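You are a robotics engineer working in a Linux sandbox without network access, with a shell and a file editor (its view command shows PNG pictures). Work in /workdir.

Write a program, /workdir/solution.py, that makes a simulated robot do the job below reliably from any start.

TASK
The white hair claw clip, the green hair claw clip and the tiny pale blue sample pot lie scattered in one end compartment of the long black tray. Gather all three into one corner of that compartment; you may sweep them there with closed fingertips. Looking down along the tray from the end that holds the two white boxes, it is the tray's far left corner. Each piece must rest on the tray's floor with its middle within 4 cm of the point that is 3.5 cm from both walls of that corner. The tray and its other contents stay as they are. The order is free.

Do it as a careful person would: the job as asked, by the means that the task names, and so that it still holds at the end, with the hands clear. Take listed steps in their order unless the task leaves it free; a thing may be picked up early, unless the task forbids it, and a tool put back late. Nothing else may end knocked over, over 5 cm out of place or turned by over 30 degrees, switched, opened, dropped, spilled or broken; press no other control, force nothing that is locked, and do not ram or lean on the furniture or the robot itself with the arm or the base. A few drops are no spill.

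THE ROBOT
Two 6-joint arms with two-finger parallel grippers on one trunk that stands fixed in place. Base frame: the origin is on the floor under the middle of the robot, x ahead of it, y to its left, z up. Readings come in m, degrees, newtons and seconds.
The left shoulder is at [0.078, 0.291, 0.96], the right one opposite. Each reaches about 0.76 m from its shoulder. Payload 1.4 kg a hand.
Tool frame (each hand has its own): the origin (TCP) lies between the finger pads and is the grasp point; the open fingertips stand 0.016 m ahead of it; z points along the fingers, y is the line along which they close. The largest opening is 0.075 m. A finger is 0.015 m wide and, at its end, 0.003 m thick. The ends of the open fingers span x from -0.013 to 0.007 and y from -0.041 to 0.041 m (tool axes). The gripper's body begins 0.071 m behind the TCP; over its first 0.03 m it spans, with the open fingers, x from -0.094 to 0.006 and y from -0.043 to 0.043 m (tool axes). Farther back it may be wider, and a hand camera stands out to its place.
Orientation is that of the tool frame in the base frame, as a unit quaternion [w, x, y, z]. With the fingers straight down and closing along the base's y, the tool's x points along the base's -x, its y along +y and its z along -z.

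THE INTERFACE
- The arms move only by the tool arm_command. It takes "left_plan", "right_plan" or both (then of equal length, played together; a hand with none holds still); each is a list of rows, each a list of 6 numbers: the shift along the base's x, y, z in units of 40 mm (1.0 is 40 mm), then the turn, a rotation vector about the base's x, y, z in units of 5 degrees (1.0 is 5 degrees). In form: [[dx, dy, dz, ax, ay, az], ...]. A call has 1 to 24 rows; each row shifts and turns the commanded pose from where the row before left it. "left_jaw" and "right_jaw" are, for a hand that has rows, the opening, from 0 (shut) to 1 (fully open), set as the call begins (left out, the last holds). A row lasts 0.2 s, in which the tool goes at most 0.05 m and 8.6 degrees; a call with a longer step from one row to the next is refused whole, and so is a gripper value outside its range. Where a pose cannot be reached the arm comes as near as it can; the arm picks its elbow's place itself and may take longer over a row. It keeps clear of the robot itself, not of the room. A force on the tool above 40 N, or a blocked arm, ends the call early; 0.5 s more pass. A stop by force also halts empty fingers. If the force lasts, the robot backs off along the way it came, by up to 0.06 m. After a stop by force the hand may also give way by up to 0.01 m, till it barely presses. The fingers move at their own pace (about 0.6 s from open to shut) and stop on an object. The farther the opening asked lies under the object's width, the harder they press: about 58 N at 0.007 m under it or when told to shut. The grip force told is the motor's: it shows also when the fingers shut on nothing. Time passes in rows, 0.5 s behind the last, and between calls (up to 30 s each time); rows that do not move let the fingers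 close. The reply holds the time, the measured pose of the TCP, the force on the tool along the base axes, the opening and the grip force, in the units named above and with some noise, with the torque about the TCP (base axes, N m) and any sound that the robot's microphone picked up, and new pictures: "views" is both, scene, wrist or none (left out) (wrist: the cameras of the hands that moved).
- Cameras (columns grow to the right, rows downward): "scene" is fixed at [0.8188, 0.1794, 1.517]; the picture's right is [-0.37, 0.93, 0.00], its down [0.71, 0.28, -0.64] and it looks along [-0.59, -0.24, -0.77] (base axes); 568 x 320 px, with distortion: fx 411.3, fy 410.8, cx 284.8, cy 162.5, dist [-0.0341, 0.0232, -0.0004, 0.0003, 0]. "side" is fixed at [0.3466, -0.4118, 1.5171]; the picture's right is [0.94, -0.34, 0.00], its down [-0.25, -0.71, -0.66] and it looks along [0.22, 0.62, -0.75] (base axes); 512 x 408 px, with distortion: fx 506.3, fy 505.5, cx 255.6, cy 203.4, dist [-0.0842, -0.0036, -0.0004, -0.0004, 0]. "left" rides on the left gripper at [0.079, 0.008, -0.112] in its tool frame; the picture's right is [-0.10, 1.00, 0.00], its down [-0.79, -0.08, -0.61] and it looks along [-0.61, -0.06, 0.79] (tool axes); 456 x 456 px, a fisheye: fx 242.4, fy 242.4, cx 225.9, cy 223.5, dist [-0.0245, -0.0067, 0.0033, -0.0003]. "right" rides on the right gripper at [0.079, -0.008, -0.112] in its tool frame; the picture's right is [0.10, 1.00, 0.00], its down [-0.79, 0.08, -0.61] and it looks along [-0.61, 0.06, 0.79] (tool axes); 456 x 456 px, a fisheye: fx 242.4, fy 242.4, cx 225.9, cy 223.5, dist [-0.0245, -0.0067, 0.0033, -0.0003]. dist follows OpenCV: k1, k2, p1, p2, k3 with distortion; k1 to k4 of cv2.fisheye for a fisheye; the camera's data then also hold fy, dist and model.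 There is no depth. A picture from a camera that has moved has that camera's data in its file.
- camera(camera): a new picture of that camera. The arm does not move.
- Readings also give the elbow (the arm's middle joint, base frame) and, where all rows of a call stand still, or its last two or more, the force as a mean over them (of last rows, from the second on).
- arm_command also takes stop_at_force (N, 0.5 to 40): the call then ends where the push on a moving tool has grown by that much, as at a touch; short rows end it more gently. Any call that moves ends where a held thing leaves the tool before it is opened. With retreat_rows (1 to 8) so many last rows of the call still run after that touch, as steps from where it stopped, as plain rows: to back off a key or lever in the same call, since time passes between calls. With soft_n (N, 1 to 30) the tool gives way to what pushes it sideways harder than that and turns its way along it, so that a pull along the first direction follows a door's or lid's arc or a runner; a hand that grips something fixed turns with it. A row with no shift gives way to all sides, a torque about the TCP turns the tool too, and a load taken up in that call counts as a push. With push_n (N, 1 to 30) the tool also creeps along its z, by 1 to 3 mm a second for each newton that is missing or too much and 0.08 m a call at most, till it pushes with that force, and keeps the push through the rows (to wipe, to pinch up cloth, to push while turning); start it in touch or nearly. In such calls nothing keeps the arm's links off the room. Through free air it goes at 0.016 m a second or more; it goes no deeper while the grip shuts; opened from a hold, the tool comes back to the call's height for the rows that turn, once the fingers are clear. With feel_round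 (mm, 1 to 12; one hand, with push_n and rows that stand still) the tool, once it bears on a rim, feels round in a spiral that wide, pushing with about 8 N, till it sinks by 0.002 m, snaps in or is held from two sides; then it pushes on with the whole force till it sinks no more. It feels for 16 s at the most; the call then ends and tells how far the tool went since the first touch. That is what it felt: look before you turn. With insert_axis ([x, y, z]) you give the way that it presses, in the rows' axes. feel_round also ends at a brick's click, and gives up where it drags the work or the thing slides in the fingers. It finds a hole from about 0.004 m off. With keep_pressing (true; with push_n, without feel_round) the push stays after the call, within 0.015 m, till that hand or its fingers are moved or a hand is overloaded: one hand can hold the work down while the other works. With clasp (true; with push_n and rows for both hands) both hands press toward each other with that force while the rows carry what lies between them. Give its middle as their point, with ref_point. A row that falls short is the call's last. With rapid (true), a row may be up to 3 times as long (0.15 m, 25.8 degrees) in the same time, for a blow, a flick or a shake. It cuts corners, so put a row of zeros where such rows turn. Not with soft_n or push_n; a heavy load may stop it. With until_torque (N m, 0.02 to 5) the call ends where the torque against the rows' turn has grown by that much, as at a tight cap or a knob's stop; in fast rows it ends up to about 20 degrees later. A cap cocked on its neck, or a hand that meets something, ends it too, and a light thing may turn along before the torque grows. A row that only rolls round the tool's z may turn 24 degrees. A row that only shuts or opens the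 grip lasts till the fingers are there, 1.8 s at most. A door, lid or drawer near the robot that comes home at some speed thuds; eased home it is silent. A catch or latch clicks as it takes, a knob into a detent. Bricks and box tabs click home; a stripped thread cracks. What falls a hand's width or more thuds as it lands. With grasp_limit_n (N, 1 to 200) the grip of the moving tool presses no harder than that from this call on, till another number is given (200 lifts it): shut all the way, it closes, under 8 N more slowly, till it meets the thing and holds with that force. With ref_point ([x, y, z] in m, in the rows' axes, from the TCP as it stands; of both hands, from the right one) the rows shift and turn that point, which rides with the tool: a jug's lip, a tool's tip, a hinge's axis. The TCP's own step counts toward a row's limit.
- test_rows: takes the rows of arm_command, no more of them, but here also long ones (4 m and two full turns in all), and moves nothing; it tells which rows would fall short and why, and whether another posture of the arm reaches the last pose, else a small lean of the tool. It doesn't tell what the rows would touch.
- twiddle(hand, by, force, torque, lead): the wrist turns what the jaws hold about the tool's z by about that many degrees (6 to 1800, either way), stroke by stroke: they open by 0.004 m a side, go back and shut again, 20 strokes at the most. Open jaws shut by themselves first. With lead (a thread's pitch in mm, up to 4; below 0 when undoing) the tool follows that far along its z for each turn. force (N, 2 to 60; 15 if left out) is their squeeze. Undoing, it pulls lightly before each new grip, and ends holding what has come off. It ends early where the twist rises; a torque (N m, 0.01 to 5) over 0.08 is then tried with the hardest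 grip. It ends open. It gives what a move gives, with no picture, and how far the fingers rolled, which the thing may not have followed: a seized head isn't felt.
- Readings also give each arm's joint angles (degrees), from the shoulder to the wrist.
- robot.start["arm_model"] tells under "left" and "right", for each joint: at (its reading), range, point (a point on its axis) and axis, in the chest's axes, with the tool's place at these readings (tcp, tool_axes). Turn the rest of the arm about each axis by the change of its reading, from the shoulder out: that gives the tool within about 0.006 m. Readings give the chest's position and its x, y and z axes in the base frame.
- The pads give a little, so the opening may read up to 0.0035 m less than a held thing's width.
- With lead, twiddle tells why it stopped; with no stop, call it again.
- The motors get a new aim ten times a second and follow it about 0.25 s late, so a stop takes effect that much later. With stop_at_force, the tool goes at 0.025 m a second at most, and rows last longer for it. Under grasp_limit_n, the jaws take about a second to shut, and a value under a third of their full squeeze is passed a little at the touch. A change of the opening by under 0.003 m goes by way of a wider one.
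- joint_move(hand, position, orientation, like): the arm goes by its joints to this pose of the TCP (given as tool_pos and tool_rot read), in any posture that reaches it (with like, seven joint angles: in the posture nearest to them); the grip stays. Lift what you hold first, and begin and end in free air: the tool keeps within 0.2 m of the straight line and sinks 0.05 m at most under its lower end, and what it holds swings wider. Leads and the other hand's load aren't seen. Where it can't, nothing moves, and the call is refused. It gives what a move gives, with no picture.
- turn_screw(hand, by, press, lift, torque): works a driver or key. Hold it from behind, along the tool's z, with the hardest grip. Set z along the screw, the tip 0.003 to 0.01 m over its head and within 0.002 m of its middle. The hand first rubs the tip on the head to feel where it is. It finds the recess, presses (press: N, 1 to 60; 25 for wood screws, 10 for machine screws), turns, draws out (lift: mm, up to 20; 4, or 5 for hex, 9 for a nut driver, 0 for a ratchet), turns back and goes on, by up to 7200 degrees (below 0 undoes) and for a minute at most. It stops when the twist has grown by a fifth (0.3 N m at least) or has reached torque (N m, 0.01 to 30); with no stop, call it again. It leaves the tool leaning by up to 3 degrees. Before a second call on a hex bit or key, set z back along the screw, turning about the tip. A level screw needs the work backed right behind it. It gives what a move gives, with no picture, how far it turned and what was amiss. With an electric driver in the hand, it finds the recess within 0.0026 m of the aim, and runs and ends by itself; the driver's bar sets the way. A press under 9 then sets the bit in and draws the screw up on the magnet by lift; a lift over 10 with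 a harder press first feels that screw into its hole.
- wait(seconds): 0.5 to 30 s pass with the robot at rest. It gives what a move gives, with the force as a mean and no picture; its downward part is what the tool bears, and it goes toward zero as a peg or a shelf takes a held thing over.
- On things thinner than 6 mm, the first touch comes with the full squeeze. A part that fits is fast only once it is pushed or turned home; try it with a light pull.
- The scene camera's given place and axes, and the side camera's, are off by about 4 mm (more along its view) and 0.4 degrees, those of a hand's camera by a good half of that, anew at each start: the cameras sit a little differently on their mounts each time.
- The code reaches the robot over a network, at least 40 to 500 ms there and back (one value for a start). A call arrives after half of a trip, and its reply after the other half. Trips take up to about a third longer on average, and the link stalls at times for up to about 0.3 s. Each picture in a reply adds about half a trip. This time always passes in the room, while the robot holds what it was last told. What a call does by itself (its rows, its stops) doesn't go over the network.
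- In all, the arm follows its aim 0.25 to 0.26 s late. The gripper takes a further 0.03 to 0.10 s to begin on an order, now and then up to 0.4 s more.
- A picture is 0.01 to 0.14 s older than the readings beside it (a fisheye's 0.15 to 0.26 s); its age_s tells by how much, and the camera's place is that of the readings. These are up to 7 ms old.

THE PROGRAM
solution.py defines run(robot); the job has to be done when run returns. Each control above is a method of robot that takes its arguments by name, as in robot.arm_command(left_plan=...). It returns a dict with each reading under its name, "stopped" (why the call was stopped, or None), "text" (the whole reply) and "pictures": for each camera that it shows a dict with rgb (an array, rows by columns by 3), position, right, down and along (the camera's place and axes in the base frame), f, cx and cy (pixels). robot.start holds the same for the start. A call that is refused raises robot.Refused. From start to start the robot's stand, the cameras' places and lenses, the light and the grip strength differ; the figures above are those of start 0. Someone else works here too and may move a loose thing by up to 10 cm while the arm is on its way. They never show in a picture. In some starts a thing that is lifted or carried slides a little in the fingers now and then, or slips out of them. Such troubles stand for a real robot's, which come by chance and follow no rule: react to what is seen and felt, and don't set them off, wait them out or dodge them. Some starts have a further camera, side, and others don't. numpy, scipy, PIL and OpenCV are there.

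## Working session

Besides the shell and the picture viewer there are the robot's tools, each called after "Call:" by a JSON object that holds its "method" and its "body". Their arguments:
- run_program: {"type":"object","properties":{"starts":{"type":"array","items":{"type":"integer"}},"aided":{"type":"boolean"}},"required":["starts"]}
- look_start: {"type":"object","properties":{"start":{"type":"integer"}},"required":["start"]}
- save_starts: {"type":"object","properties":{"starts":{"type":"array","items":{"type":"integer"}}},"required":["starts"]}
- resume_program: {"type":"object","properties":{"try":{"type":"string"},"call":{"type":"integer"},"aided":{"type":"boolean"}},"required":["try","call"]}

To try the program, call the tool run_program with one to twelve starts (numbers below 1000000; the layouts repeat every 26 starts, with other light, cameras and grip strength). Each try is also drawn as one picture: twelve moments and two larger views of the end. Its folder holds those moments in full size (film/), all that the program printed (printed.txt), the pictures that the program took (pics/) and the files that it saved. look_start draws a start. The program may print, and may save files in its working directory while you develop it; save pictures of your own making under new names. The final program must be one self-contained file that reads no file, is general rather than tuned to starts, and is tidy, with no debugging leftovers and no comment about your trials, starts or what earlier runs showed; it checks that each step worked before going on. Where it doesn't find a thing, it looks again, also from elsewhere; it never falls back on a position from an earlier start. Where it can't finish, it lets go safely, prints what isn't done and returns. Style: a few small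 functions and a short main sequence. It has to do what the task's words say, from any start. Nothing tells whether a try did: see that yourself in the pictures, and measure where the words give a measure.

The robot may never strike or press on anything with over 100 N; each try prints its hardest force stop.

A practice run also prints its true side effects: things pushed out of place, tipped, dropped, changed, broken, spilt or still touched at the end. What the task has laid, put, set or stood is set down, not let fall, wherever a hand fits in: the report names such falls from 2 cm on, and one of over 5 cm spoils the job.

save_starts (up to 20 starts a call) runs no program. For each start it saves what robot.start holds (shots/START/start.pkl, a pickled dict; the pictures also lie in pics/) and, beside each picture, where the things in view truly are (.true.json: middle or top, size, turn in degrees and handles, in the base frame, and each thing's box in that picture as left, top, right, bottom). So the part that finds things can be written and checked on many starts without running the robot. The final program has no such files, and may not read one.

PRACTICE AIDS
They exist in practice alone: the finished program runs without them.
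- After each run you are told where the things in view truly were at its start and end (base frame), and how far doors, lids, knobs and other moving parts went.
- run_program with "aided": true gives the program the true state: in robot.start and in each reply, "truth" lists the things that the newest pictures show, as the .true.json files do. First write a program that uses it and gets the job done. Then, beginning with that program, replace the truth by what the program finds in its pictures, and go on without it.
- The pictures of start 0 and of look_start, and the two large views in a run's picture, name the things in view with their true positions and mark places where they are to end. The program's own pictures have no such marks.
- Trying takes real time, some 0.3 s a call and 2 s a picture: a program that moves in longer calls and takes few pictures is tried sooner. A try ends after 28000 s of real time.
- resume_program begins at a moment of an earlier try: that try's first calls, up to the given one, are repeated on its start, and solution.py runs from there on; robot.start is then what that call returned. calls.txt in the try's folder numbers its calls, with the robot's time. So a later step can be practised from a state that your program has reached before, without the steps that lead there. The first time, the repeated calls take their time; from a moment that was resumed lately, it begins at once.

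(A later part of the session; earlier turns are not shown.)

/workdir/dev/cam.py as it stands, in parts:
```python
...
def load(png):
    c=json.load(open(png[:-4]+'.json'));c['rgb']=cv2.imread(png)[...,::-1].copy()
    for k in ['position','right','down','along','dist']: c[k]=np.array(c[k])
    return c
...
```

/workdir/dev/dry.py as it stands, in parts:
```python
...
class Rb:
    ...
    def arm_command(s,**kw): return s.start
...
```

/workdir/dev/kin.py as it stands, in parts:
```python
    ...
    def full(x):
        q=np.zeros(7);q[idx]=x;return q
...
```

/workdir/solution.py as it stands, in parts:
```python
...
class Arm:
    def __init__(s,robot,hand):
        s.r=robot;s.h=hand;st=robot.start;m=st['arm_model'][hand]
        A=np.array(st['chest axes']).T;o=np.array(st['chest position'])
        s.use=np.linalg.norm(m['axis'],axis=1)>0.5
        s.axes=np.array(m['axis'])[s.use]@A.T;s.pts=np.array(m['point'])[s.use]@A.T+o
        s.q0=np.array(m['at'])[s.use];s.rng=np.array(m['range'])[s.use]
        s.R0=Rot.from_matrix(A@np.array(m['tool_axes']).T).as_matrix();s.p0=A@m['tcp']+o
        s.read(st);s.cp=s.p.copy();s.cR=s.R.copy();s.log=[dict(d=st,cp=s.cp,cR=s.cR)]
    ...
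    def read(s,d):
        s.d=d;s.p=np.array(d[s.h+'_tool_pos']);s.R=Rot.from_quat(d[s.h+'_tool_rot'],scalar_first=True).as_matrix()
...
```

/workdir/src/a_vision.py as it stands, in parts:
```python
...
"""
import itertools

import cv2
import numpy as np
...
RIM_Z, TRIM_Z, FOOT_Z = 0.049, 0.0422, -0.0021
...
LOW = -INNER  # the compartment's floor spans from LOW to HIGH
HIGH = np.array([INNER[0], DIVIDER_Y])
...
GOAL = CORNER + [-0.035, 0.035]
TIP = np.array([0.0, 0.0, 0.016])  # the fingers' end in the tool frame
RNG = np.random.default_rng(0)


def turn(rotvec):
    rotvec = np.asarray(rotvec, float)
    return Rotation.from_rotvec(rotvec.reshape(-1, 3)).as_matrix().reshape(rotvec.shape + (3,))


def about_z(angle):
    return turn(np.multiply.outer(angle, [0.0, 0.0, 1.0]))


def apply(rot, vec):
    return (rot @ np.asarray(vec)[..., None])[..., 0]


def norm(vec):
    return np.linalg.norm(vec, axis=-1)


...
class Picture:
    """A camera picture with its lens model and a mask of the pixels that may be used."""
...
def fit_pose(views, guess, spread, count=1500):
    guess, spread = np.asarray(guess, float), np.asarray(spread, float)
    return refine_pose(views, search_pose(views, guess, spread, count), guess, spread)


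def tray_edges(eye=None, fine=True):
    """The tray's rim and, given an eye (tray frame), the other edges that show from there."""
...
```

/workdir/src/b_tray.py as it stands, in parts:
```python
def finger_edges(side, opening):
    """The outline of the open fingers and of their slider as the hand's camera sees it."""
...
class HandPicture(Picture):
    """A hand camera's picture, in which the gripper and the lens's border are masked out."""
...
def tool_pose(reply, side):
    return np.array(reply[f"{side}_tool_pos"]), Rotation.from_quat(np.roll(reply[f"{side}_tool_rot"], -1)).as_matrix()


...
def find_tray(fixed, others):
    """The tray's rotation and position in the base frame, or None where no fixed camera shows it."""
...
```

View /tmp/m.png

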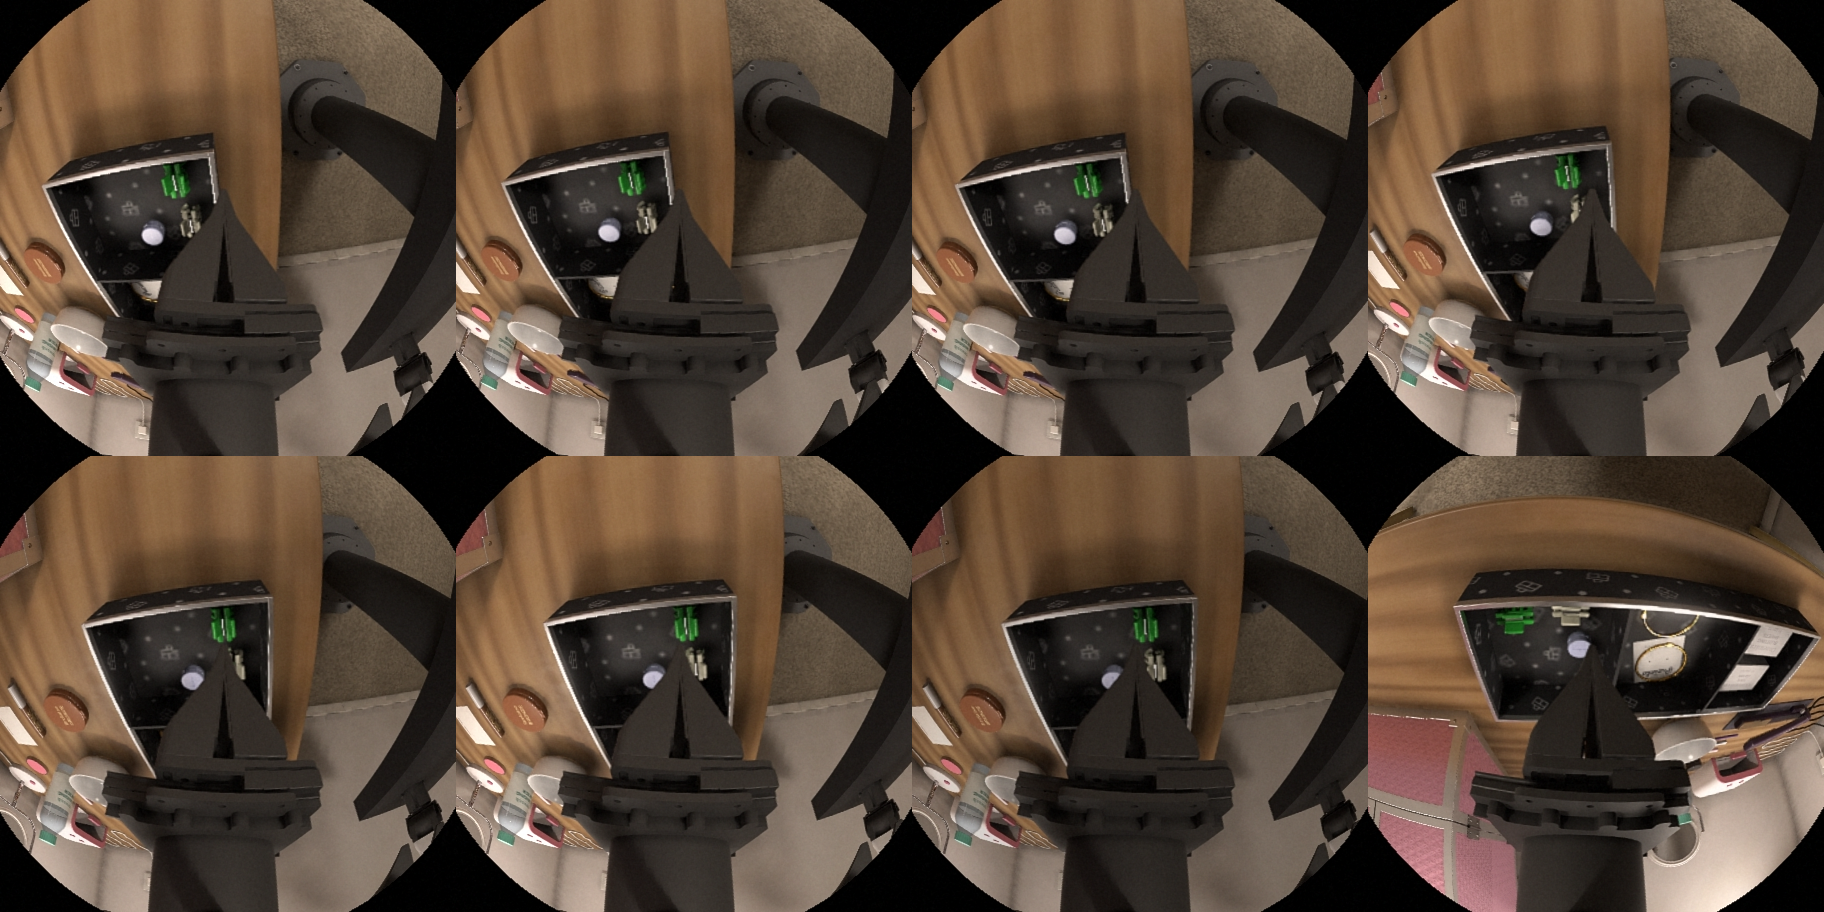

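```bash
cd /workdir && cat > src/c_hand.py <<'E'


# ---------------------------------------------------------------- moving the hand

class Arm:
    """One arm, driven along joint paths with the commands leading by what its friction eats."""

    def __init__(self, robot, side):
        self.robot, self.side, self.reply = robot, side, robot.start
        model = {key: np.array(robot.start["arm_model"][side][key], float)
                 for key in ("at", "range", "point", "axis", "tcp", "tool_axes")}
        chest, origin = np.array(robot.start["chest axes"]), np.array(robot.start["chest position"])
        real = norm(model["axis"]) > 0.5
        self.axes = model["axis"][real] @ chest / norm(model["axis"][real])[:, None]
        self.points = model["point"][real] @ chest + origin
        self.tcp = model["tcp"] @ chest + origin
        self.rot = Rotation.from_matrix((model["tool_axes"] @ chest).T).as_matrix()
        self.limits = np.radians(model["range"][real].T + [[5, 5, 25, 5, 5, 5], [-5] * 6])
        self.zero = self.joints = self.aim = np.radians(model["at"][real])
        self.leads = np.outer([-1, 1], np.radians([0.2, 0.9, 0.6, 0.5, 0.3, 0.35]))

    def forward(self, joints):
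        """The TCP, the tool's rotation and the Jacobian."""
        rot, shift, lines = np.eye(3), np.zeros(3), []
        for axis, point, angle in zip(self.axes, self.points, np.moveaxis(joints - self.zero, -1, 0)):
            pivot = apply(rot, point) + shift
            rot = rot @ turn(np.multiply.outer(angle, axis))
            shift = pivot - apply(rot, point)
            lines.append((apply(rot, axis), pivot))
        tcp = apply(rot, self.tcp) + shift
        jacobian = [np.concatenate([np.cross(axis, tcp - pivot), axis], -1) for axis, pivot in lines]
        return tcp, rot @ self.rot, np.stack(jacobian, -1)

    def inverse(self, tcp, rot):
        """Joint angles with the elbow up, and whether they reach the pose well inside their limits."""
        joints = np.broadcast_to(self.zero, tcp.shape[:-1] + (6,))
        for _ in range(16):
            now, now_rot, jacobian = self.forward(joints)
            miss = np.concatenate([tcp - now, turn_between(now_rot, rot)], -1)
            across = np.swapaxes(jacobian, -1, -2)
            step = np.linalg.solve(across @ jacobian + 1e-5 * np.eye(6), across @ miss[..., None])[..., 0]
            joints = joints + step / np.maximum(1, 2 * norm(step))[..., None]
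        return joints, (norm(miss) < 1e-4) & ((joints > self.limits[0]) & (joints < self.limits[1])).all(-1)

    def drive(self, target, pace, jaw=None, views="wrist"):
        """Go to these joint angles at this many metres a row."""
        (start, end), _, _ = self.forward(np.array([self.joints, target]))
        travel = target - self.joints
        count = int(max(norm(end - start) / pace, abs(travel).sum() / 0.11, 1)) + 1
        aims = [self.aim]
        for part in np.linspace(0, 1, count + 1)[1:]:
            aims.append(self.joints + part * travel + np.clip(self.aim - self.joints + 10 * part * travel, *self.leads))
        tcp, rot, _ = self.forward(np.array(aims + aims[-1:]))
        rows = np.hstack([np.diff(tcp, axis=0) / 0.04, np.degrees(turn_between(rot[:-1], rot[1:])) / 5]).tolist()
        while rows:
            order = {f"{self.side}_plan": rows[:24], "views": "none" if rows[24:] else views}
            if jaw is not None:
                order[f"{self.side}_jaw"] = jaw
            self.reply, rows = self.robot.arm_command(**order), rows[24:]
            self.joints = self.inverse(*tool_pose(self.reply, self.side))[0]
            if self.reply["stopped"] or "out of reach" in self.reply["text"]:
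                self.aim = self.joints
                raise Hindered(f"the arm stopped short ({self.reply['stopped'] or 'out of reach'})")
        self.aim = aims[-1]
        at_bound = np.isclose(self.aim - target, self.leads)
        self.leads += 0.7 * at_bound * np.clip(target - self.joints, -0.012, 0.012)


class Hindered(Exception):
    """A step did not go as planned."""


class Hand:
    """The working hand, placed in the tray frame by its own camera's view of the tray."""

    def __init__(self, arm, tray):
        self.arm, self.tray = arm, tray
        self.error = np.zeros(6)  # the shift and the turn from the read pose to the seen one
        self.picture = HandPicture(arm.robot.start, arm.side)
        self.mount = self.picture.mount

    def pose(self, error=None):
        """The fingertips' place and the tool's rotation."""
        error = self.error if error is None else error
        (tcp, rot), (tray_rot, tray_pos) = tool_pose(self.arm.reply, self.arm.side), self.tray
        return (tcp + rot @ TIP - tray_pos) @ tray_rot + error[..., :3], turn(error[..., 3:]) @ tray_rot.T @ rot

    def joints_for(self, tip, rot):
        tray_rot, tray_pos = self.tray
        rot = tray_rot @ turn(-self.error[3:]) @ rot
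        return self.arm.inverse((tip - self.error[:3]) @ tray_rot.T + tray_pos - rot @ TIP, rot)

    def camera(self, error=None):
        """The map from the tray frame to the camera's frame."""
        tip, rot = self.pose(error)
        rot = self.mount[0] @ np.swapaxes(rot, -1, -2)
        return rot, self.mount[0] @ TIP + self.mount[1] - apply(rot, tip)

    def calibrate(self, pictures):
        """Find how the camera sits on the hand from pictures of the open fingers."""
        rot, shift = pictures[0].mount

        def place(error):
            return turn(error[..., 3:]) @ rot, apply(turn(error[..., 3:]), shift + error[..., :3] @ rot.T)

        views = [(picture, finger_edges(self.arm.side, picture.opening), place) for picture in pictures]
        views = [(Picture(picture.data), edges, place) for picture, edges, place in views]
        self.mount = place(fit_pose(views, np.zeros(6), [0.0025] * 3 + [0.003] * 3, 500)[0])

    def locate(self):
        """Correct the hand's pose by the newest picture."""
        for spread in ([0.003] * 3 + [0.02] * 3, [0.01] * 3 + [0.06] * 3):
            rot, shift = self.camera()
            error, share = fit_pose([(self.picture, tray_edges(-shift @ rot), self.camera)], self.error, spread)
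            if share > 0.65:
                self.error = error
                return
        raise Hindered("the tray is not where it was")

    def move(self, tip, rot, pace, jaw=None):
        self.arm.drive(self.joints_for(tip, rot)[0], pace, jaw)
        self.picture = HandPicture(self.arm.reply, self.arm.side)
        self.locate()
E
cat > src/d_plan.py <<'E'


# ---------------------------------------------------------------- planning a stroke

def blade_rotation(way, rake, lean, flip):
    """The tool's rotation with the fingers' flat side facing a level direction.

    The wrist stands ahead of the tips by rake and to their left by lean, per unit of height.
    """
    ahead = np.concatenate([way, 0 * way[..., :1]], -1)
    left = np.cross([0, 0, 1], ahead)
    z = -([0, 0, 1] + rake[..., None] * ahead + lean[..., None] * left)
    y = flip[..., None] * np.cross(z, left)
    axes = np.stack([np.cross(y, z), y, z], -1)
    return axes / np.linalg.norm(axes, axis=-2, keepdims=True)


def blade_choices(ways):
    """For every mix of direction and posture: the direction's number, the rotation and its awkwardness."""
    number, rake, lean, flip = (a.ravel() for a in np.meshgrid(
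        np.arange(len(ways)), np.arange(-0.5, 0.31, 0.1), np.arange(-0.5, 0.51, 0.125), [-1, 1]))
    return number, blade_rotation(ways[number], rake, lean, flip), 2 * (rake + 0.2) ** 2 + lean ** 2


def hand_points():
    """Points along the edges of the shut hand, from its tips, in tool axes."""
    depth = np.arange(0, SECTIONS[-1, 0], 0.003)
    back, front, half = (np.interp(depth, SECTIONS[:, 0], column) for column in SECTIONS.T[1:])
    return np.vstack([np.c_[x, y, -depth] for x in (back, front) for y in (-half, half)])


def tip_bounds(rot, height):
    """The box in which the tips can be at this height without the hand touching a wall."""
    points = hand_points() @ np.swapaxes(rot, -1, -2)
    sunk = np.where(points[..., 2:] + height < RIM_Z + 0.004, points[..., :2], 0)
    return LOW - sunk.min(-2), HIGH - sunk.max(-2)


def line_span(origin, way, low, high):
    """From where to where a line runs inside a box."""
    way = np.where(abs(way) < 1e-6, 1e-6, way)
    first, last = np.where(way > 0, low, high), np.where(way > 0, high, low)
    return ((first - origin) / way).max(-1), ((last - origin) / way).min(-1)


def extent(points):
    """How far a shape reaches in each of WAYS."""
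    return (points[..., :2] @ WAYS.T).max(-2)


def gap(shape, other):
    """The room between two convex shapes that are given by their extents."""
    return (-shape - np.roll(other, len(WAYS) // 2, -1)).max(-1)


def best_slides(piece, others, target):
    """For each of WAYS, how far to slide the piece through free room and how much nearer it gets."""
    lengths = np.arange(0, 0.1, 0.002)
    shifts = WAYS[:, None] * lengths[:, None]
    room = np.minimum(piece.outline.min(0) + shifts - LOW, HIGH - piece.outline.max(0) - shifts)
    room = np.dstack([room - 0.006] + [gap(extent(piece.outline) + shifts @ WAYS.T, extent(other.outline))
                                       for other in others])
    free = np.logical_and.accumulate((room >= np.minimum(room[:, :1], 0) - 0.001).all(-1), axis=1)
    gains = np.where(free, norm(piece.middle - target) - norm(piece.middle + shifts - target), 0)
    return lengths[gains.argmax(1)], gains.max(1)


def strokes_for(hand, piece, others, target):
    """The best stroke that the hand can make on this piece, if there is any."""
    lengths, gains = best_slides(piece, others, target)
    useful = np.flatnonzero(gains > 0.003)
    if not len(useful):
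        return
    number, rot, awkward = blade_choices(WAYS[useful])
    way, length, gain = (values[useful][number] for values in (WAYS, lengths, gains))
    origin = piece.middle - (rot @ FACE)[:, :2]
    touch = ((piece.outline - piece.middle) @ way.T).min(0) - 0.002
    entry_z = piece.height + 0.002

    low, high = tip_bounds(rot, piece.height - 0.004)
    entry = np.maximum((line_span(origin, way, low, high)[0] + touch) / 2, touch - 0.006)
    low, high = tip_bounds(rot, SWEEP_Z)
    landing, last = line_span(origin, way, low + WALL_ROOM, high - WALL_ROOM)
    landing = np.maximum(landing, entry)
    tips = hand_points()[hand_points()[:, 2] > -0.02]
    room = touch - entry
    for other in others:
        room = np.minimum(room, gap(extent(tips @ np.swapaxes(rot, 1, 2)) + (origin + entry[:, None] * way) @ WAYS.T,
                                    extent(other.outline)))
    end = touch + length
    left_over = norm(piece.middle - target) - gain
    cost = left_over + 0.02 * awkward + 0.5 * (landing - entry) + 2000 * np.maximum(0.005 - room, 0) ** 2
    order = [i for i in np.argsort(cost) if room[i] > -0.002 and landing[i] < end[i] <= last[i]]
    for start in range(0, len(order), 300):
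        batch = order[start:start + 300]
        ends = [np.c_[origin + along[:, None] * way, np.full(len(way), z)][batch]
                for along in (entry, end) for z in (SWEEP_Z, HOVER_Z)]
        for i in np.compress(hand.joints_for(np.array(ends), rot[batch])[1].all(0), batch):
            yield Stroke(cost[i], piece, rot[i], origin[i], way[i], entry[i], end[i])
            return


def plan_stroke(hand, pieces):
    """The next stroke; the earlier a piece goes, the deeper into the corner, to leave room."""
    astray = [piece for piece in pieces if norm(piece.middle - GOAL) > NEAR_ENOUGH]
    target = GOAL + np.array([1, -1]) * (0, 0, 0.012, 0.015)[len(astray)]
    strokes = [stroke for piece in astray
               for stroke in strokes_for(hand, piece, [other for other in pieces if other is not piece], target)]
    return min(strokes, key=lambda stroke: stroke.cost, default=None)


def waypoints(stroke):
    """The tips' way: down behind the piece, as near to the wall as the hand allows, then ahead."""
    along = stroke.entry
    for z in np.linspace(stroke.piece.height + 0.02, SWEEP_Z, 4):
        low, high = tip_bounds(stroke.rot, z)
        if z < stroke.piece.height:
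            along = max(along, line_span(stroke.origin, stroke.way, low + WALL_ROOM, high - WALL_ROOM)[0])
        yield np.r_[stroke.origin + along * stroke.way, z]
    for along in np.linspace(along, stroke.end, int((stroke.end - along) / 0.014) + 2)[1:]:
        yield np.r_[stroke.origin + along * stroke.way, SWEEP_Z]


def viewpoint(hand, eye):
    """The tool pose, near to the present one, that holds the camera at this place."""
    _, rot, _ = blade_choices(WAYS[:len(WAYS) // 2:3])
    tip = eye + rot @ (TIP + hand.mount[1] @ hand.mount[0])
    shadow = eye[:2] + (tip - eye)[:, :2] * eye[2] / (eye[2] - tip[:, 2:])
    joints, reachable = hand.joints_for(tip, rot)
    hidden = np.maximum(np.minimum(shadow - LOW, HIGH - shadow).min(1) + 0.015, 0)
    cost = 100 * hidden + 0.3 * norm(joints - hand.arm.joints) + 10 * (1 + rot[:, 2, 2])
    cost[~reachable | (tip[:, 2] < HOVER_Z)] = np.inf
    if np.isinf(cost.min()):
        raise Hindered("the compartment is out of reach")
    return tip[cost.argmin()], rot[cost.argmin()]
E
python3 - <<'E'
s=open('/workdir/src/a_vision.py').read()
s=s.replace('''RNG = np''','''FACE = np.array([-0.003, 0.0, -0.006])  # from the tips to where the shut fingers meet a piece
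# Cross sections of the shut hand: depth behind the tips, least and greatest x, half thickness.
SECTIONS = np.array([[0, -4, 7, 2], [6, -13, 7, 3], [16, -13, 8, 4], [27, -22, 8, 6], [51, -41, 10, 14],
                     [61, -60, 10, 17], [71, -90, 10, 21], [78, -94, 10, 21], [80, -94, 10, 45],
                     [105, -94, 10, 45], [108, -94, 100, 45], [112, -94, 100, 45]]) / 1000

SWEEP_Z, HOVER_Z = 0.005, 0.075  # heights of the fingertips over the floor
WALL_ROOM = 0.003
NEAR_ENOUGH = 0.029
WAYS = np.array([[np.cos(angle), np.sin(angle)] for angle in np.radians(np.arange(0, 360, 5))])
RNG = np''')
s=s.replace('''default_rng(0)
''','''default_rng(0)

Piece = namedtuple("Piece", "name middle outline height")
Stroke = namedtuple("Stroke", "cost piece rot origin way entry end")
''').replace('import itertools\n','import itertools\nfrom collections import namedtuple\n')
s=s.replace('''def about_z''','''def turn_between(start, end):
    change = end @ np.swapaxes(start, -1, -2)
    return Rotation.from_matrix(change.reshape(-1, 3, 3)).as_rotvec().reshape(change.shape[:-1])


def about_z''')
open('/workdir/src/a_vision.py','w').write(s)
E
cat > dev/exp3.py <<'E'

import pickle,time
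np.set_printoptions(precision=1,suppress=True,linewidth=200)
def true_pieces(truth,T):
    out=[]
    jaws=[t for t in truth if t['name']=='hair claw jaw']
    for t in truth:
        c=np.array(t.get('centre',[0,0,0]))-T
        if t['name']=='hair claw clip' and jaws:
            j=min(jaws,key=lambda j:norm(np.array(j['centre'])-T-c));m=((c+j['centre']-T)/2)[:2]
            a=np.array(j['axis'][:2]);a/=norm(a)+1e-9;b=a[::-1]*[1,-1]
            out.append(Piece('green' if max(t['size'])>0.032 else 'white',m,np.array([m+i*a*max(t['size'])/2+k*b*0.0105 for i in(-1,1) for k in(-1,1)]),0.025))
        if t['name']=='sample pot lid': out.append(Piece('pot',c[:2],c[:2]+0.011*WAYS,0.015))
    return out
def brief(truth,T):
    return ' '.join(f"{'P' if 'pot' in t['name'] else 'T' if 'tray' in t['name'] else 'G' if max(t['size'])>0.032 else 'W'}{np.rint((np.array(t['centre'])-T)*1000).astype(int).tolist()}/{t['yaw']:.0f}/{t['tilt']}".replace(' ','') for t in sorted(truth,key=lambda t:max(t.get('size',[0]))) if t['name'] in('hair claw clip','sample pot lid','lift-out tray'))
def run(robot):
    st=robot.start;LOG=[]
    T=np.array([t for t in st['truth'] if t['name']=='lift-out tray'][0]['centre']);T[2]=.803
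    tray=find_tray([Picture(st['pictures'][c]) for c in('scene','side') if c in st['pictures']],[HandPicture(st,h) for h in('left','right')])
    mid=tray[0]@np.r_[(LOW+HIGH)/2,0]+tray[1]
    arm,idle=sorted([Arm(robot,h) for h in('left','right')],key=lambda a:norm(a.points[0]-mid))
    idle.drive(np.r_[0,idle.joints[1:]],0.03,views='none')
    hand=Hand(arm,tray);first=hand.picture
    def mv(tip,rot,pace,jaw=None,tag=''):
        hand.move(tip,rot,pace,jaw);p,R=hand.pose()
        LOG.append(dict(d=arm.reply,cam=hand.camera(),tag=tag,side=arm.side,aim=arm.aim,q=arm.joints,tip=p,rot=R,want=tip,err=hand.error,T=T))
        print(tag,tip*1000,'miss',(p-tip)*1000,'err',hand.error[:3]*1000,'F',arm.reply[arm.side+'_contact_force'],brief(arm.reply['truth'],T))
    eye=np.r_[(LOW+HIGH)/2,0.215]
    try:
        mv(*viewpoint(hand,eye),0.03,tag='first')
        hand.calibrate([first,hand.picture]);hand.locate()
        for k in range(6):
            mv(*viewpoint(hand,eye),0.03,jaw=0,tag='view')
            pieces=true_pieces(arm.reply['truth'],T);t=time.time()
            print([(p.name,round(norm(p.middle-GOAL)*1000)) for p in pieces])
            s=plan_stroke(hand,pieces)
            if s is None: break
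            print('STROKE',s.piece.name,round(s.cost*1000),np.degrees(np.arctan2(*s.way[::-1])).round(),s.entry.round(4),s.end.round(4),'z',s.rot[:,2]*10,'x',s.rot[:,0]*10,round(time.time()-t,1))
            W=list(waypoints(s))
            mv(np.r_[W[0][:2],HOVER_Z],s.rot,0.02,tag='hover')
            for w in W:
                mv(w,s.rot,0.004)
                if norm(hand.pose()[0]-w)>0.008: print('blocked');break
            back=hand.pose()[0][:2]-0.004*s.way
            mv(np.r_[back,0.02],s.rot,0.004,tag='up')
            mv(np.r_[back,HOVER_Z],s.rot,0.015,tag='up')
    finally: pickle.dump(LOG,open('log.pkl','wb'))
E
cat src/a_vision.py src/b_tray.py src/c_hand.py src/d_plan.py dev/exp3.py > solution.py
cat > dev/t8.py <<'E'
import json
exec(open('solution.py').read())
for s in range(4):
    class R: start=pickle.load(open(f'shots/{s}/start.pkl','rb'))
    truth=json.load(open(f'shots/{s}/pics/000_scene.true.json'))['things']
    T=np.array([t for t in truth if t['name']=='lift-out tray'][0]['centre']);T[2]=.803
    mid=T+np.r_[(LOW+HIGH)/2,0]
    arm,idle=sorted([Arm(R,h) for h in('left','right')],key=lambda a:norm(a.points[0]-mid))
    print(s,arm.side,np.degrees(arm.limits).tolist() if s==0 else '',idle.forward(np.r_[0,idle.joints[1:]])[0]*1000)
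    hand=Hand(arm,(np.eye(3),T));t=time.time()
    tip,rot=viewpoint(hand,np.r_[(LOW+HIGH)/2,0.215]);print(tip*1000,rot[:,2]*10,rot[:,0]*10,np.degrees(hand.joints_for(tip,rot)[0]),time.time()-t)
    P=true_pieces(truth,T)
    for k in range(6):
        t=time.time();st=plan_stroke(hand,P)
        if st is None: break
        W=np.array(list(waypoints(st)))
        touch=((st.piece.outline-st.piece.middle)@st.way).min()-0.002;sh=(st.end-touch)*st.way
        P=[p._replace(middle=p.middle+sh,outline=p.outline+sh) if p is st.piece else p for p in P]
        print(' ',st.piece.name,round(st.cost*1000),np.degrees(np.arctan2(*st.way[::-1])).round(),'room',round((touch-st.entry)*1000,1),W[0]*1000,W[3]*1000,'->',(st.piece.middle+sh)*1000,'z',st.rot[:,2]*10,'x',st.rot[:,0]*10,round(time.time()-t,1))
    print([(p.name,round(norm(p.middle-GOAL)*1000)) for p in P])
E
python3 dev/t8.py
```

```text
0 left [[-143.0, -83.0, 27.0, -83.0, 7.0, -113.0], [168.0, 113.0, 170.0, 83.0, 173.0, 113.0]] [ 365.6 -270.4 1008.9]
[  7.6 -38.7  87.6] [  0.  -0. -10.] [ -0. -10.   0.] [ 17.9  48.7  52.1  79.2  90.  107.9] 0.16280460357666016
  green 19 -5.0 room 2.8 [ -50.7 -142.9   45. ] [ -42.2 -143.7    5. ] -> [  48.2 -152.3] z [ 1.5 -3.6 -9.2] x [ 1.5  9.3 -3.4] 0.9
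  pot 37 -30.0 room 4.5 [-12.4 -77.6  35. ] [ -8.7 -79.7   5. ] -> [  50.2 -118. ] z [ 2.3  0.1 -9.7] x [4.8 8.7 1.2] 0.7
  white 64 0.0 room 2.2 [-56.7 -98.3  45. ] [-50.  -98.3   5. ] -> [ 30. -99.] z [ 0.  -3.5 -9.4] x [ 0.   9.4 -3.5] 0.4
  white 16 -95.0 room 3.9 [ 31.2 -76.8  45. ] [ 30.7 -82.5   5. ] -> [  26.5 -138.8] z [ 3.5 -0.3 -9.4] x [-9.3  0.8 -3.5] 0.2
[('green', 20), ('white', 6), ('pot', 28)]
1 right  [ 356.   268.9 1008.4]
[   8.2 -198.1   87.3] [  0.  -0. -10.] [ 0. 10.  0.] [ 13.6  45.7  57.5  76.8  90.  103.6] 0.16627097129821777
  green 12 -5.0 room 3.4 [ -52.3 -145.8   45. ] [ -44.7 -146.4    5. ] -> [  48.2 -152.3] z [ 1.1  1.1 -9.9] x [-0.7 -9.9 -1.2] 1.1
  pot 28 -65.0 room 4.6 [ -8.7 -72.2  35. ] [ -8.7 -72.2   5. ] -> [  27. -147.] z [ 2.3  3.1 -9.2] x [-8.8 -3.4 -3.4] 0.7
  white 64 0.0 room 2.2 [-56.7 -99.7  45. ] [-50.  -99.7   5. ] -> [ 32. -99.] z [ 0.   3.5 -9.4] x [ 0.  -9.4 -3.5] 0.3
  white 24 -85.0 room 5.7 [ 29.2 -75.1  45. ] [ 29.4 -77.6   5. ] -> [  33.9 -120.9] z [ 3.5  0.3 -9.4] x [-9.3 -0.8 -3.5] 0.3
[('green', 20), ('white', 19), ('pot', 10)]
2 right  [ 363.8  268.8 1008.8]
[  21.  -181.5   80.1] [ 1.   1.2 -9.9] [-0.1  9.9  1.2] [ 11.7  58.5  37.7  76.8  84.2 101.7] 0.17035865783691406
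  green 40 0.0 room 1.6 [ -47.7 -147.3   45. ] [ -35.6 -147.3    5. ] -> [  48.5 -145. ] z [ 2.9  1.2 -9.5] x [ 0.3 -9.9 -1.1] 1.1
  pot 41 -65.0 room 2.1 [ -6.4 -75.3  35. ] [ -5.3 -77.6   5. ] -> [  27.9 -148.8] z [ 4.1  1.9 -8.9] x [-8.1 -3.8 -4.5] 0.7
  white 82 -75.0 room 4.4 [-49.8 -75.5  45. ] [ -42.4 -103.3    5. ] -> [ -27.5 -153.1] z [ 2.1  1.6 -9.7] x [-9.4 -2.3 -2.4] 0.4
  white 32 0.0 room 6.0 [ -44.8 -156.1   45. ] [ -41.2 -156.1    5. ] -> [   6.5 -153.1] z [ 2.  -0.  -9.8] x [ -0. -10.   0.] 0.2
  white 102 85.0 room -0.8 [   4.2 -171.2   45. ] [   4.8 -164.4    5. ] -> [   7.4 -143.1] z [ 3.4 -1.2 -9.3] x [-9.4  0.5 -3.5] 0.0
[('green', 17), ('white', 26), ('pot', 11)]
3 right  [ 345.7  279.4 1008.2]
[   7.8 -197.7   87.2] [  0.  -0. -10.] [ 0. 10.  0.] [ 19.5  50.4  49.3  80.3  90.  109.5] 0.16890287399291992
  green 19 0.0 room 3.5 [ -50.3 -147.2   45. ] [ -41.5 -147.2    5. ] -> [  48.5 -145. ] z [ 1.9  1.2 -9.7] x [ 0.2 -9.9 -1.2] 1.0
  pot 27 -65.0 room 4.6 [ -8.7 -72.2  35. ] [ -8.7 -72.2   5. ] -> [  27.9 -148.8] z [ 2.3  3.1 -9.2] x [-8.8 -3.4 -3.4] 0.5
  white 66 -65.0 room 5.2 [-55.7 -75.   45. ] [-51.9 -83.1   5. ] -> [ -16.6 -153.4] z [-0.1  3.1 -9.5] x [-9.1 -3.9 -1.1] 0.3
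  white 28 5.0 room 6.0 [ -34.9 -158.    45. ] [ -34.9 -158.     5. ] -> [   7.3 -151.3] z [ 2.   0.2 -9.8] x [  0.9 -10.    0. ] 0.2
[('green', 17), ('white', 28), ('pot', 11)]
```

Call:
{"method": "run_program", "body": {"starts": [1,0], "aided": true}}

```text
start 1: the program ran to its end; ended at 210 s after 68 calls; force stops 0; side effects: none; picture: runs/005_start1/film.png
truly, at the start (base frame, m): lift-out tray lash compartment top [0.5, -0.069, 0.803], turned -90.0 degrees; hair claw clip middle [0.459, -0.095, 0.816], turned -90.0 degrees; hair claw clip middle [0.453, -0.049, 0.815], turned -90.0 degrees; hair claw jaw middle [0.47, -0.095, 0.813], turned to -0.0 degrees (shut 0.0, open 50.0); hoop earring middle [0.463, 0.045, 0.805], turned -80.0 degrees; hair claw jaw middle [0.463, -0.049, 0.812], turned to -0.0 degrees (shut 0.0, open 50.0); blotting sheet box middle [0.466, 0.169, 0.814], turned -91.0 degrees; lift-out tray middle [0.5, 0.05, 0.826], turned -90.0 degrees; sample pot lid middle [0.5, -0.039, 0.814], turned -90.0 degrees; earring card middle [0.528, 0.05, 0.803], turned -76.0 degrees; hoop earring middle [0.531, 0.054, 0.805], turned 180.0 degrees; nail gem box middle [0.534, 0.169, 0.814], turned -89.0 degrees
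truly, at the end (base frame, m): sample pot middle [0.532, -0.1, 0.808], turned -88.0 degrees; lift-out tray lash compartment top [0.501, -0.069, 0.803], turned -90.0 degrees; hair claw clip middle [0.547, -0.095, 0.816], turned -86.0 degrees; hair claw clip middle [0.501, -0.1, 0.815], turned -86.0 degrees; hoop earring middle [0.464, 0.044, 0.805], turned -80.0 degrees; lift-out tray middle [0.501, 0.05, 0.826], turned -90.0 degrees; hair claw jaw middle [0.511, -0.099, 0.812], turned to -0.0 degrees (shut 0.0, open 50.0); earring card middle [0.529, 0.05, 0.803], turned -76.0 degrees; hoop earring middle [0.532, 0.054, 0.805], turned -180.0 degrees; sample pot lid middle [0.532, -0.1, 0.814], turned -88.0 degrees; hair claw jaw middle [0.558, -0.094, 0.813], turned to -0.0 degrees (shut 0.0, open 50.0); blotting sheet box middle [0.466, 0.168, 0.814], turned -91.0 degrees; nail gem box middle [0.534, 0.169, 0.814], turned -89.0 degrees; bronzer compact lid middle [0.69, 0.0, 0.813], turned to -0.0 degrees (shut 0.0, open 120.0); bronzer compact middle [0.69, 0.0, 0.804], turned -90.0 degrees; rinsing bowl middle [0.69, 0.14, 0.828], turned -90.0 degrees
truly, parts that move: hair claw jaw turns from 0 (shut) to 50 (open) degrees: -0 at the start, -0 to -0 on the way, -0 at the end; hair claw jaw turns from 0 (shut) to 50 (open) degrees: -0 at the start, -0 to -0 on the way, -0 at the end; straightener arm turns from 0 (shut) to 7 (open) degrees: -0 at the start, -0 to -0 on the way, -0 at the end; bronzer compact lid turns from 0 (shut) to 120 (open) degrees: -0 at the start, -0 to -0 on the way, -0 at the end; hair claw jaw turns from 0 (shut) to 50 (open) degrees: -0 at the start, -0 to -0 on the way, -0 at the end; hair claw jaw turns from 0 (shut) to 50 (open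) degrees: -0 at the start, -0 to -0 on the way, -0 at the end; hair claw jaw turns from 0 (shut) to 50 (open) degrees: -0 at the start, -0 to -0 on the way, -0 at the end; hair claw jaw turns from 0 (shut) to 50 (open) degrees: -0 at the start, -0 to -0 on the way, -0 at the end
-2.6, 1.7] P[31,-150,11]/-88/0 W[-18,-152,12]/-108/0 G[46,-145,13]/-86/0 T[0,-1,23]/-90/0
 [ -22.7 -159.4    5. ] miss [-6.4  0.2 -3.2] err [0.2 7.3 2.9] F [-9.2, -5.4, 0.8] P[31,-150,11]/-88/0 W[-17,-152,12]/-106/0 G[47,-145,13]/-86/0 T[0,0,23]/-90/0
 [  -8.9 -157.     5. ] miss [-0.8 -0.3 -3.2] err [0.6 7.7 2.3] F [-8.3, -4.9, -0.5] P[32,-150,11]/-88/0 W[-2,-149,12]/-82/0 G[47,-145,13]/-86/0 T[0,0,23]/-90/0
up [ -13.7 -157.9   20. ] miss [ 1.9 -0.1  0.2] err [1.  5.7 2.5] F [3.2, 0.2, -1.8] P[32,-150,11]/-88/0 W[-2,-149,12]/-82/0 G[47,-145,13]/-86/0 T[0,0,23]/-90/0
up [ -13.7 -157.9   75. ] miss [-0.1 -1.4  2.7] err [0.5 5.9 2.6] F [-4.3, -3.2, -1.9] P[32,-150,11]/-88/0 W[-2,-149,12]/-82/0 G[47,-145,13]/-86/0 T[0,0,23]/-90/0
view [-59.5 -67.3  89. ] miss [ 0.3  0.3 -2.2] err [1.3 5.7 0.8] F [4.6, 3.5, 2.1] P[32,-150,11]/-88/0 W[-2,-149,12]/-82/0 G[47,-145,13]/-86/0 T[0,0,23]/-90/0
[('green', 20), ('white', 31), ('pot', 11)]
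STROKE white 25 -15.0 -0.0237 -0.0097 z [ 1.9 -0.5 -9.8] x [-2.6 -9.7  0. ] 0.4
hover [ -19.6 -146.1   75. ] miss [-1.9  1.8  0.1] err [-0.5  8.1  2.3] F [3.4, 2.9, 0.3] P[32,-150,11]/-88/0 W[-2,-149,12]/-82/0 G[47,-145,13]/-86/0 T[0,0,23]/-90/0
 [ -19.6 -146.1   45. ] miss [1.1 0.1 4. ] err [0.1 7.6 3.3] F [0.6, 1.3, 1.4] P[32,-150,11]/-88/0 W[-2,-149,12]/-82/0 G[47,-145,13]/-86/0 T[0,0,23]/-90/0
 [ -19.6 -146.1   31.7] miss [ 0.  -0.3  0.2] err [1.1 5.6 3.5] F [0.8, 1.2, 1.5] P[32,-150,11]/-88/0 W[-2,-149,12]/-82/0 G[47,-145,13]/-86/0 T[0,0,23]/-90/0
 [ -19.6 -146.1   18.3] miss [ 1.  -0.9  1.1] err [1.2 5.4 3.2] F [-0.4, -0.5, 2.5] P[32,-150,11]/-88/0 W[-2,-149,12]/-82/0 G[47,-145,13]/-86/0 T[0,0,23]/-90/0
 [ -19.6 -146.1    5. ] miss [ 0.9 -0.5  0.9] err [1.4 4.9 3.6] F [0.2, -0.9, 1.7] P[32,-150,11]/-88/0 W[-2,-149,12]/-82/0 G[47,-145,13]/-86/0 T[0,0,23]/-90/0
 [  -6.  -149.7    5. ] miss [-2.3  1.3 -1.4] err [0.2 7.2 3.1] F [-6.2, -3.6, 0.4] P[32,-150,11]/-88/0 W[1,-150,12]/-85/0 G[47,-145,13]/-86/0 T[1,0,23]/-90/0
up [ -12.3 -147.4   20. ] miss [ 0.3 -2.7 -2.6] err [1.1 4.9 2.4] F [-0.6, 0.5, -1.9] P[32,-150,11]/-88/0 W[1,-150,12]/-86/0 G[47,-145,13]/-86/0 T[1,0,23]/-90/0
up [ -12.3 -147.4   75. ] miss [ 0.3 -0.4 -0.6] err [0.8 5.5 2. ] F [-0.7, 0.1, -1.8] P[32,-150,11]/-88/0 W[1,-150,12]/-86/0 G[47,-145,13]/-86/0 T[1,0,23]/-90/0
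view [-59.5 -67.3  89. ] miss [0.6 1.1 5.2] err [0.9 5.9 1.3] F [0.4, -1.1, -1.2] P[32,-150,11]/-88/0 W[1,-150,12]/-86/0 G[47,-145,13]/-86/0 T[1,0,23]/-90/0
[('green', 20), ('white', 29), ('pot', 11)]

start 0: the program ran to its end; ended at 162 s after 54 calls; force stops 0; side effects: none; picture: runs/005_start0/film.png
truly, at the start (base frame, m): sample pot middle [0.5, 0.061, 0.808], turned -90.0 degrees; lift-out tray lash compartment top [0.5, 0.031, 0.803], turned -90.0 degrees; hair claw clip middle [0.459, 0.005, 0.816], turned -90.0 degrees; hair claw clip middle [0.453, 0.051, 0.815], turned -90.0 degrees; hoop earring middle [0.463, 0.145, 0.805], turned -80.0 degrees; blotting sheet box middle [0.466, 0.269, 0.814], turned -91.0 degrees; lift-out tray middle [0.5, 0.15, 0.826], turned -90.0 degrees; hair claw jaw middle [0.463, 0.051, 0.812], turned to -0.0 degrees (shut 0.0, open 50.0); hair claw jaw middle [0.47, 0.005, 0.813], turned to -0.0 degrees (shut 0.0, open 50.0); sample pot lid middle [0.5, 0.061, 0.814], turned -90.0 degrees; earring card middle [0.528, 0.15, 0.803], turned -76.0 degrees; hoop earring middle [0.531, 0.154, 0.805], turned 180.0 degrees; nail gem box middle [0.534, 0.269, 0.814], turned -89.0 degrees; rinsing bowl middle [0.69, 0.24, 0.828], turned -90.0 degrees
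truly, at the end (base frame, m): sample pot middle [0.554, 0.032, 0.808], turned -92.0 degrees; lift-out tray lash compartment top [0.502, 0.031, 0.803], turned -90.0 degrees; hair claw clip middle [0.542, 0.003, 0.816], turned -94.0 degrees; hair claw clip middle [0.526, 0.036, 0.815], turned -103.0 degrees; hair claw jaw middle [0.536, 0.033, 0.812], turned to -0.0 degrees (shut 0.0, open 50.0); hair claw jaw middle [0.553, 0.001, 0.813], turned to -0.0 degrees (shut 0.0, open 50.0); sample pot lid middle [0.554, 0.032, 0.814], turned -92.0 degrees; hoop earring middle [0.464, 0.145, 0.805], turned -80.0 degrees; lift-out tray middle [0.501, 0.15, 0.826], turned -90.0 degrees; earring card middle [0.529, 0.15, 0.803], turned -76.0 degrees; hoop earring middle [0.532, 0.154, 0.805], turned -180.0 degrees; bronzer compact lid middle [0.69, 0.1, 0.813], turned to -0.0 degrees (shut 0.0, open 120.0); bronzer compact middle [0.69, 0.1, 0.804], turned -90.0 degrees; blotting sheet box middle [0.467, 0.269, 0.814], turned -91.0 degrees; nail gem box middle [0.534, 0.269, 0.814], turned -89.0 degrees; brow gel cap middle [0.78, 0.091, 0.808], turned 90.0 degrees
truly, parts that move: hair claw jaw turns from 0 (shut) to 50 (open) degrees: -0 at the start, -0 to -0 on the way, -0 at the end; hair claw jaw turns from 0 (shut) to 50 (open) degrees: -0 at the start, -0 to -0 on the way, -0 at the end; bronzer compact lid turns from 0 (shut) to 120 (open) degrees: -0 at the start, -0 to -0 on the way, -0 at the end; hair claw jaw turns from 0 (shut) to 50 (open) degrees: -0 at the start, -0 to -0 on the way, -0 at the end; hair claw jaw turns from 0 (shut) to 50 (open) degrees: -0 at the start, -0 to -0 on the way, -0 at the end; hair claw jaw turns from 0 (shut) to 50 (open) degrees: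 -0 at the start, -0 to -0 on the way, -0 at the end; hair claw jaw turns from 0 (shut) to 50 (open) degrees: -0 at the start, -0 to -0 on the way, -0 at the end; hair claw jaw turns from 0 (shut) to 50 (open) degrees: -0 at the start, -0 to -0 on the way, -0 at the end
/-92/0 W[-45,-99,12]/-90/0 G[42,-147,13]/-94/0 T[1,0,23]/-90/0
view [ -52.6 -177.5   85.1] miss [ 1.6 -1.  -4.5] err [-0.6  3.3  2.2] F [5.4, -4.1, -0.4] P[54,-118,11]/-92/0 W[-45,-99,12]/-90/0 G[42,-147,13]/-94/0 T[1,0,23]/-90/0
[('green', 17), ('white', 83), ('pot', 30)]
STROKE white 68 -10.0 -0.0171 0.0588 z [ 0.3 -3.6 -9.3] x [ 2.   9.2 -3.5] 0.4
hover [-56.1 -95.4  75. ] miss [-1.4 -1.3  0.9] err [-0.9  1.3  2.4] F [4.3, -2.5, 0.9] P[54,-118,11]/-92/0 W[-45,-99,12]/-90/0 G[42,-147,13]/-94/0 T[1,0,23]/-90/0
 [-56.1 -95.4  45. ] miss [ 1.1  1.3 -1.9] err [1.  2.4 2.5] F [0.9, -1.3, 1.8] P[54,-118,11]/-92/0 W[-45,-99,12]/-90/0 G[42,-147,13]/-94/0 T[1,0,23]/-90/0
 [-56.1 -95.4  31.7] miss [-1.7  1.1 -0.2] err [-0.3  2.4  4.2] F [0.7, -0.5, 1.3] P[54,-118,11]/-92/0 W[-45,-99,12]/-90/0 G[42,-147,13]/-94/0 T[1,0,23]/-90/0
 [-53.8 -95.8  18.3] miss [ 1.  -0.  -2.1] err [0.9 2.1 3.2] F [-0.6, -0.4, 1.8] P[54,-118,11]/-92/0 W[-45,-99,12]/-91/0 G[42,-147,13]/-94/0 T[1,0,23]/-90/0
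 [-47.7 -96.9   5. ] miss [-1.2 -1.4  0.5] err [-0.2  1.   2.9] F [-1.4, 1.1, 1.5] P[54,-118,11]/-92/0 W[-40,-100,12]/-97/0 G[42,-147,13]/-94/0 T[1,0,23]/-90/0
 [-34.4 -99.3   5. ] miss [-0.4 -0.3 -0.9] err [-0.6  1.   3.2] F [-4.9, 1.7, 0.2] P[54,-118,11]/-92/0 W[-27,-103,12]/-103/0 G[42,-147,13]/-94/0 T[1,0,23]/-90/0
 [ -21.1 -101.6    5. ] miss [-0.3 -1.1 -0.4] err [-1.1  1.   2.9] F [-6.2, 1.0, -0.2] P[54,-118,11]/-92/0 W[-14,-106,12]/-103/0 G[42,-147,13]/-94/0 T[1,0,23]/-90/0
 [  -7.8 -103.9    5. ] miss [ 0.3 -0.1  0.4] err [-1.1  0.8  3.3] F [-6.2, 2.2, 0.2] P[54,-118,11]/-92/0 W[0,-108,12]/-103/0 G[42,-147,13]/-94/0 T[1,0,23]/-90/0
 [   5.4 -106.3    5. ] miss [-0.  -0.2  0.8] err [-1.4  1.1  2.9] F [-6.4, 2.1, 0.0] P[54,-118,11]/-92/0 W[13,-111,12]/-103/0 G[42,-147,13]/-94/0 T[1,0,23]/-90/0
 [  18.7 -108.6    5. ] miss [-0.3 -0.4  0.1] err [-1.7  0.8  2.9] F [-2.2, 0.7, 0.2] P[54,-118,11]/-92/0 W[26,-114,12]/-103/0 G[42,-147,13]/-94/0 T[1,0,23]/-90/0
up [  14.5 -108.3   20. ] miss [1.9 0.7 1.1] err [-1.3  2.5  2.2] F [0.6, -0.4, -1.9] P[54,-118,11]/-92/0 W[26,-114,12]/-103/0 G[42,-147,13]/-94/0 T[1,0,23]/-90/0
up [  14.5 -108.3   75. ] miss [0.9 1.6 6.8] err [-1.5  4.1  2. ] F [8.0, -3.3, 1.3] P[54,-118,11]/-92/0 W[26,-114,12]/-103/0 G[42,-147,13]/-94/0 T[1,0,23]/-90/0
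view [ -52.6 -177.5   85.1] miss [-0.1  0.   0.1] err [-1.1  2.9  2. ] F [-2.7, 3.0, -1.5] P[54,-118,11]/-92/0 W[26,-114,12]/-103/0 G[42,-147,13]/-94/0 T[1,0,23]/-90/0
[('green', 17), ('white', 24), ('pot', 30)]
```

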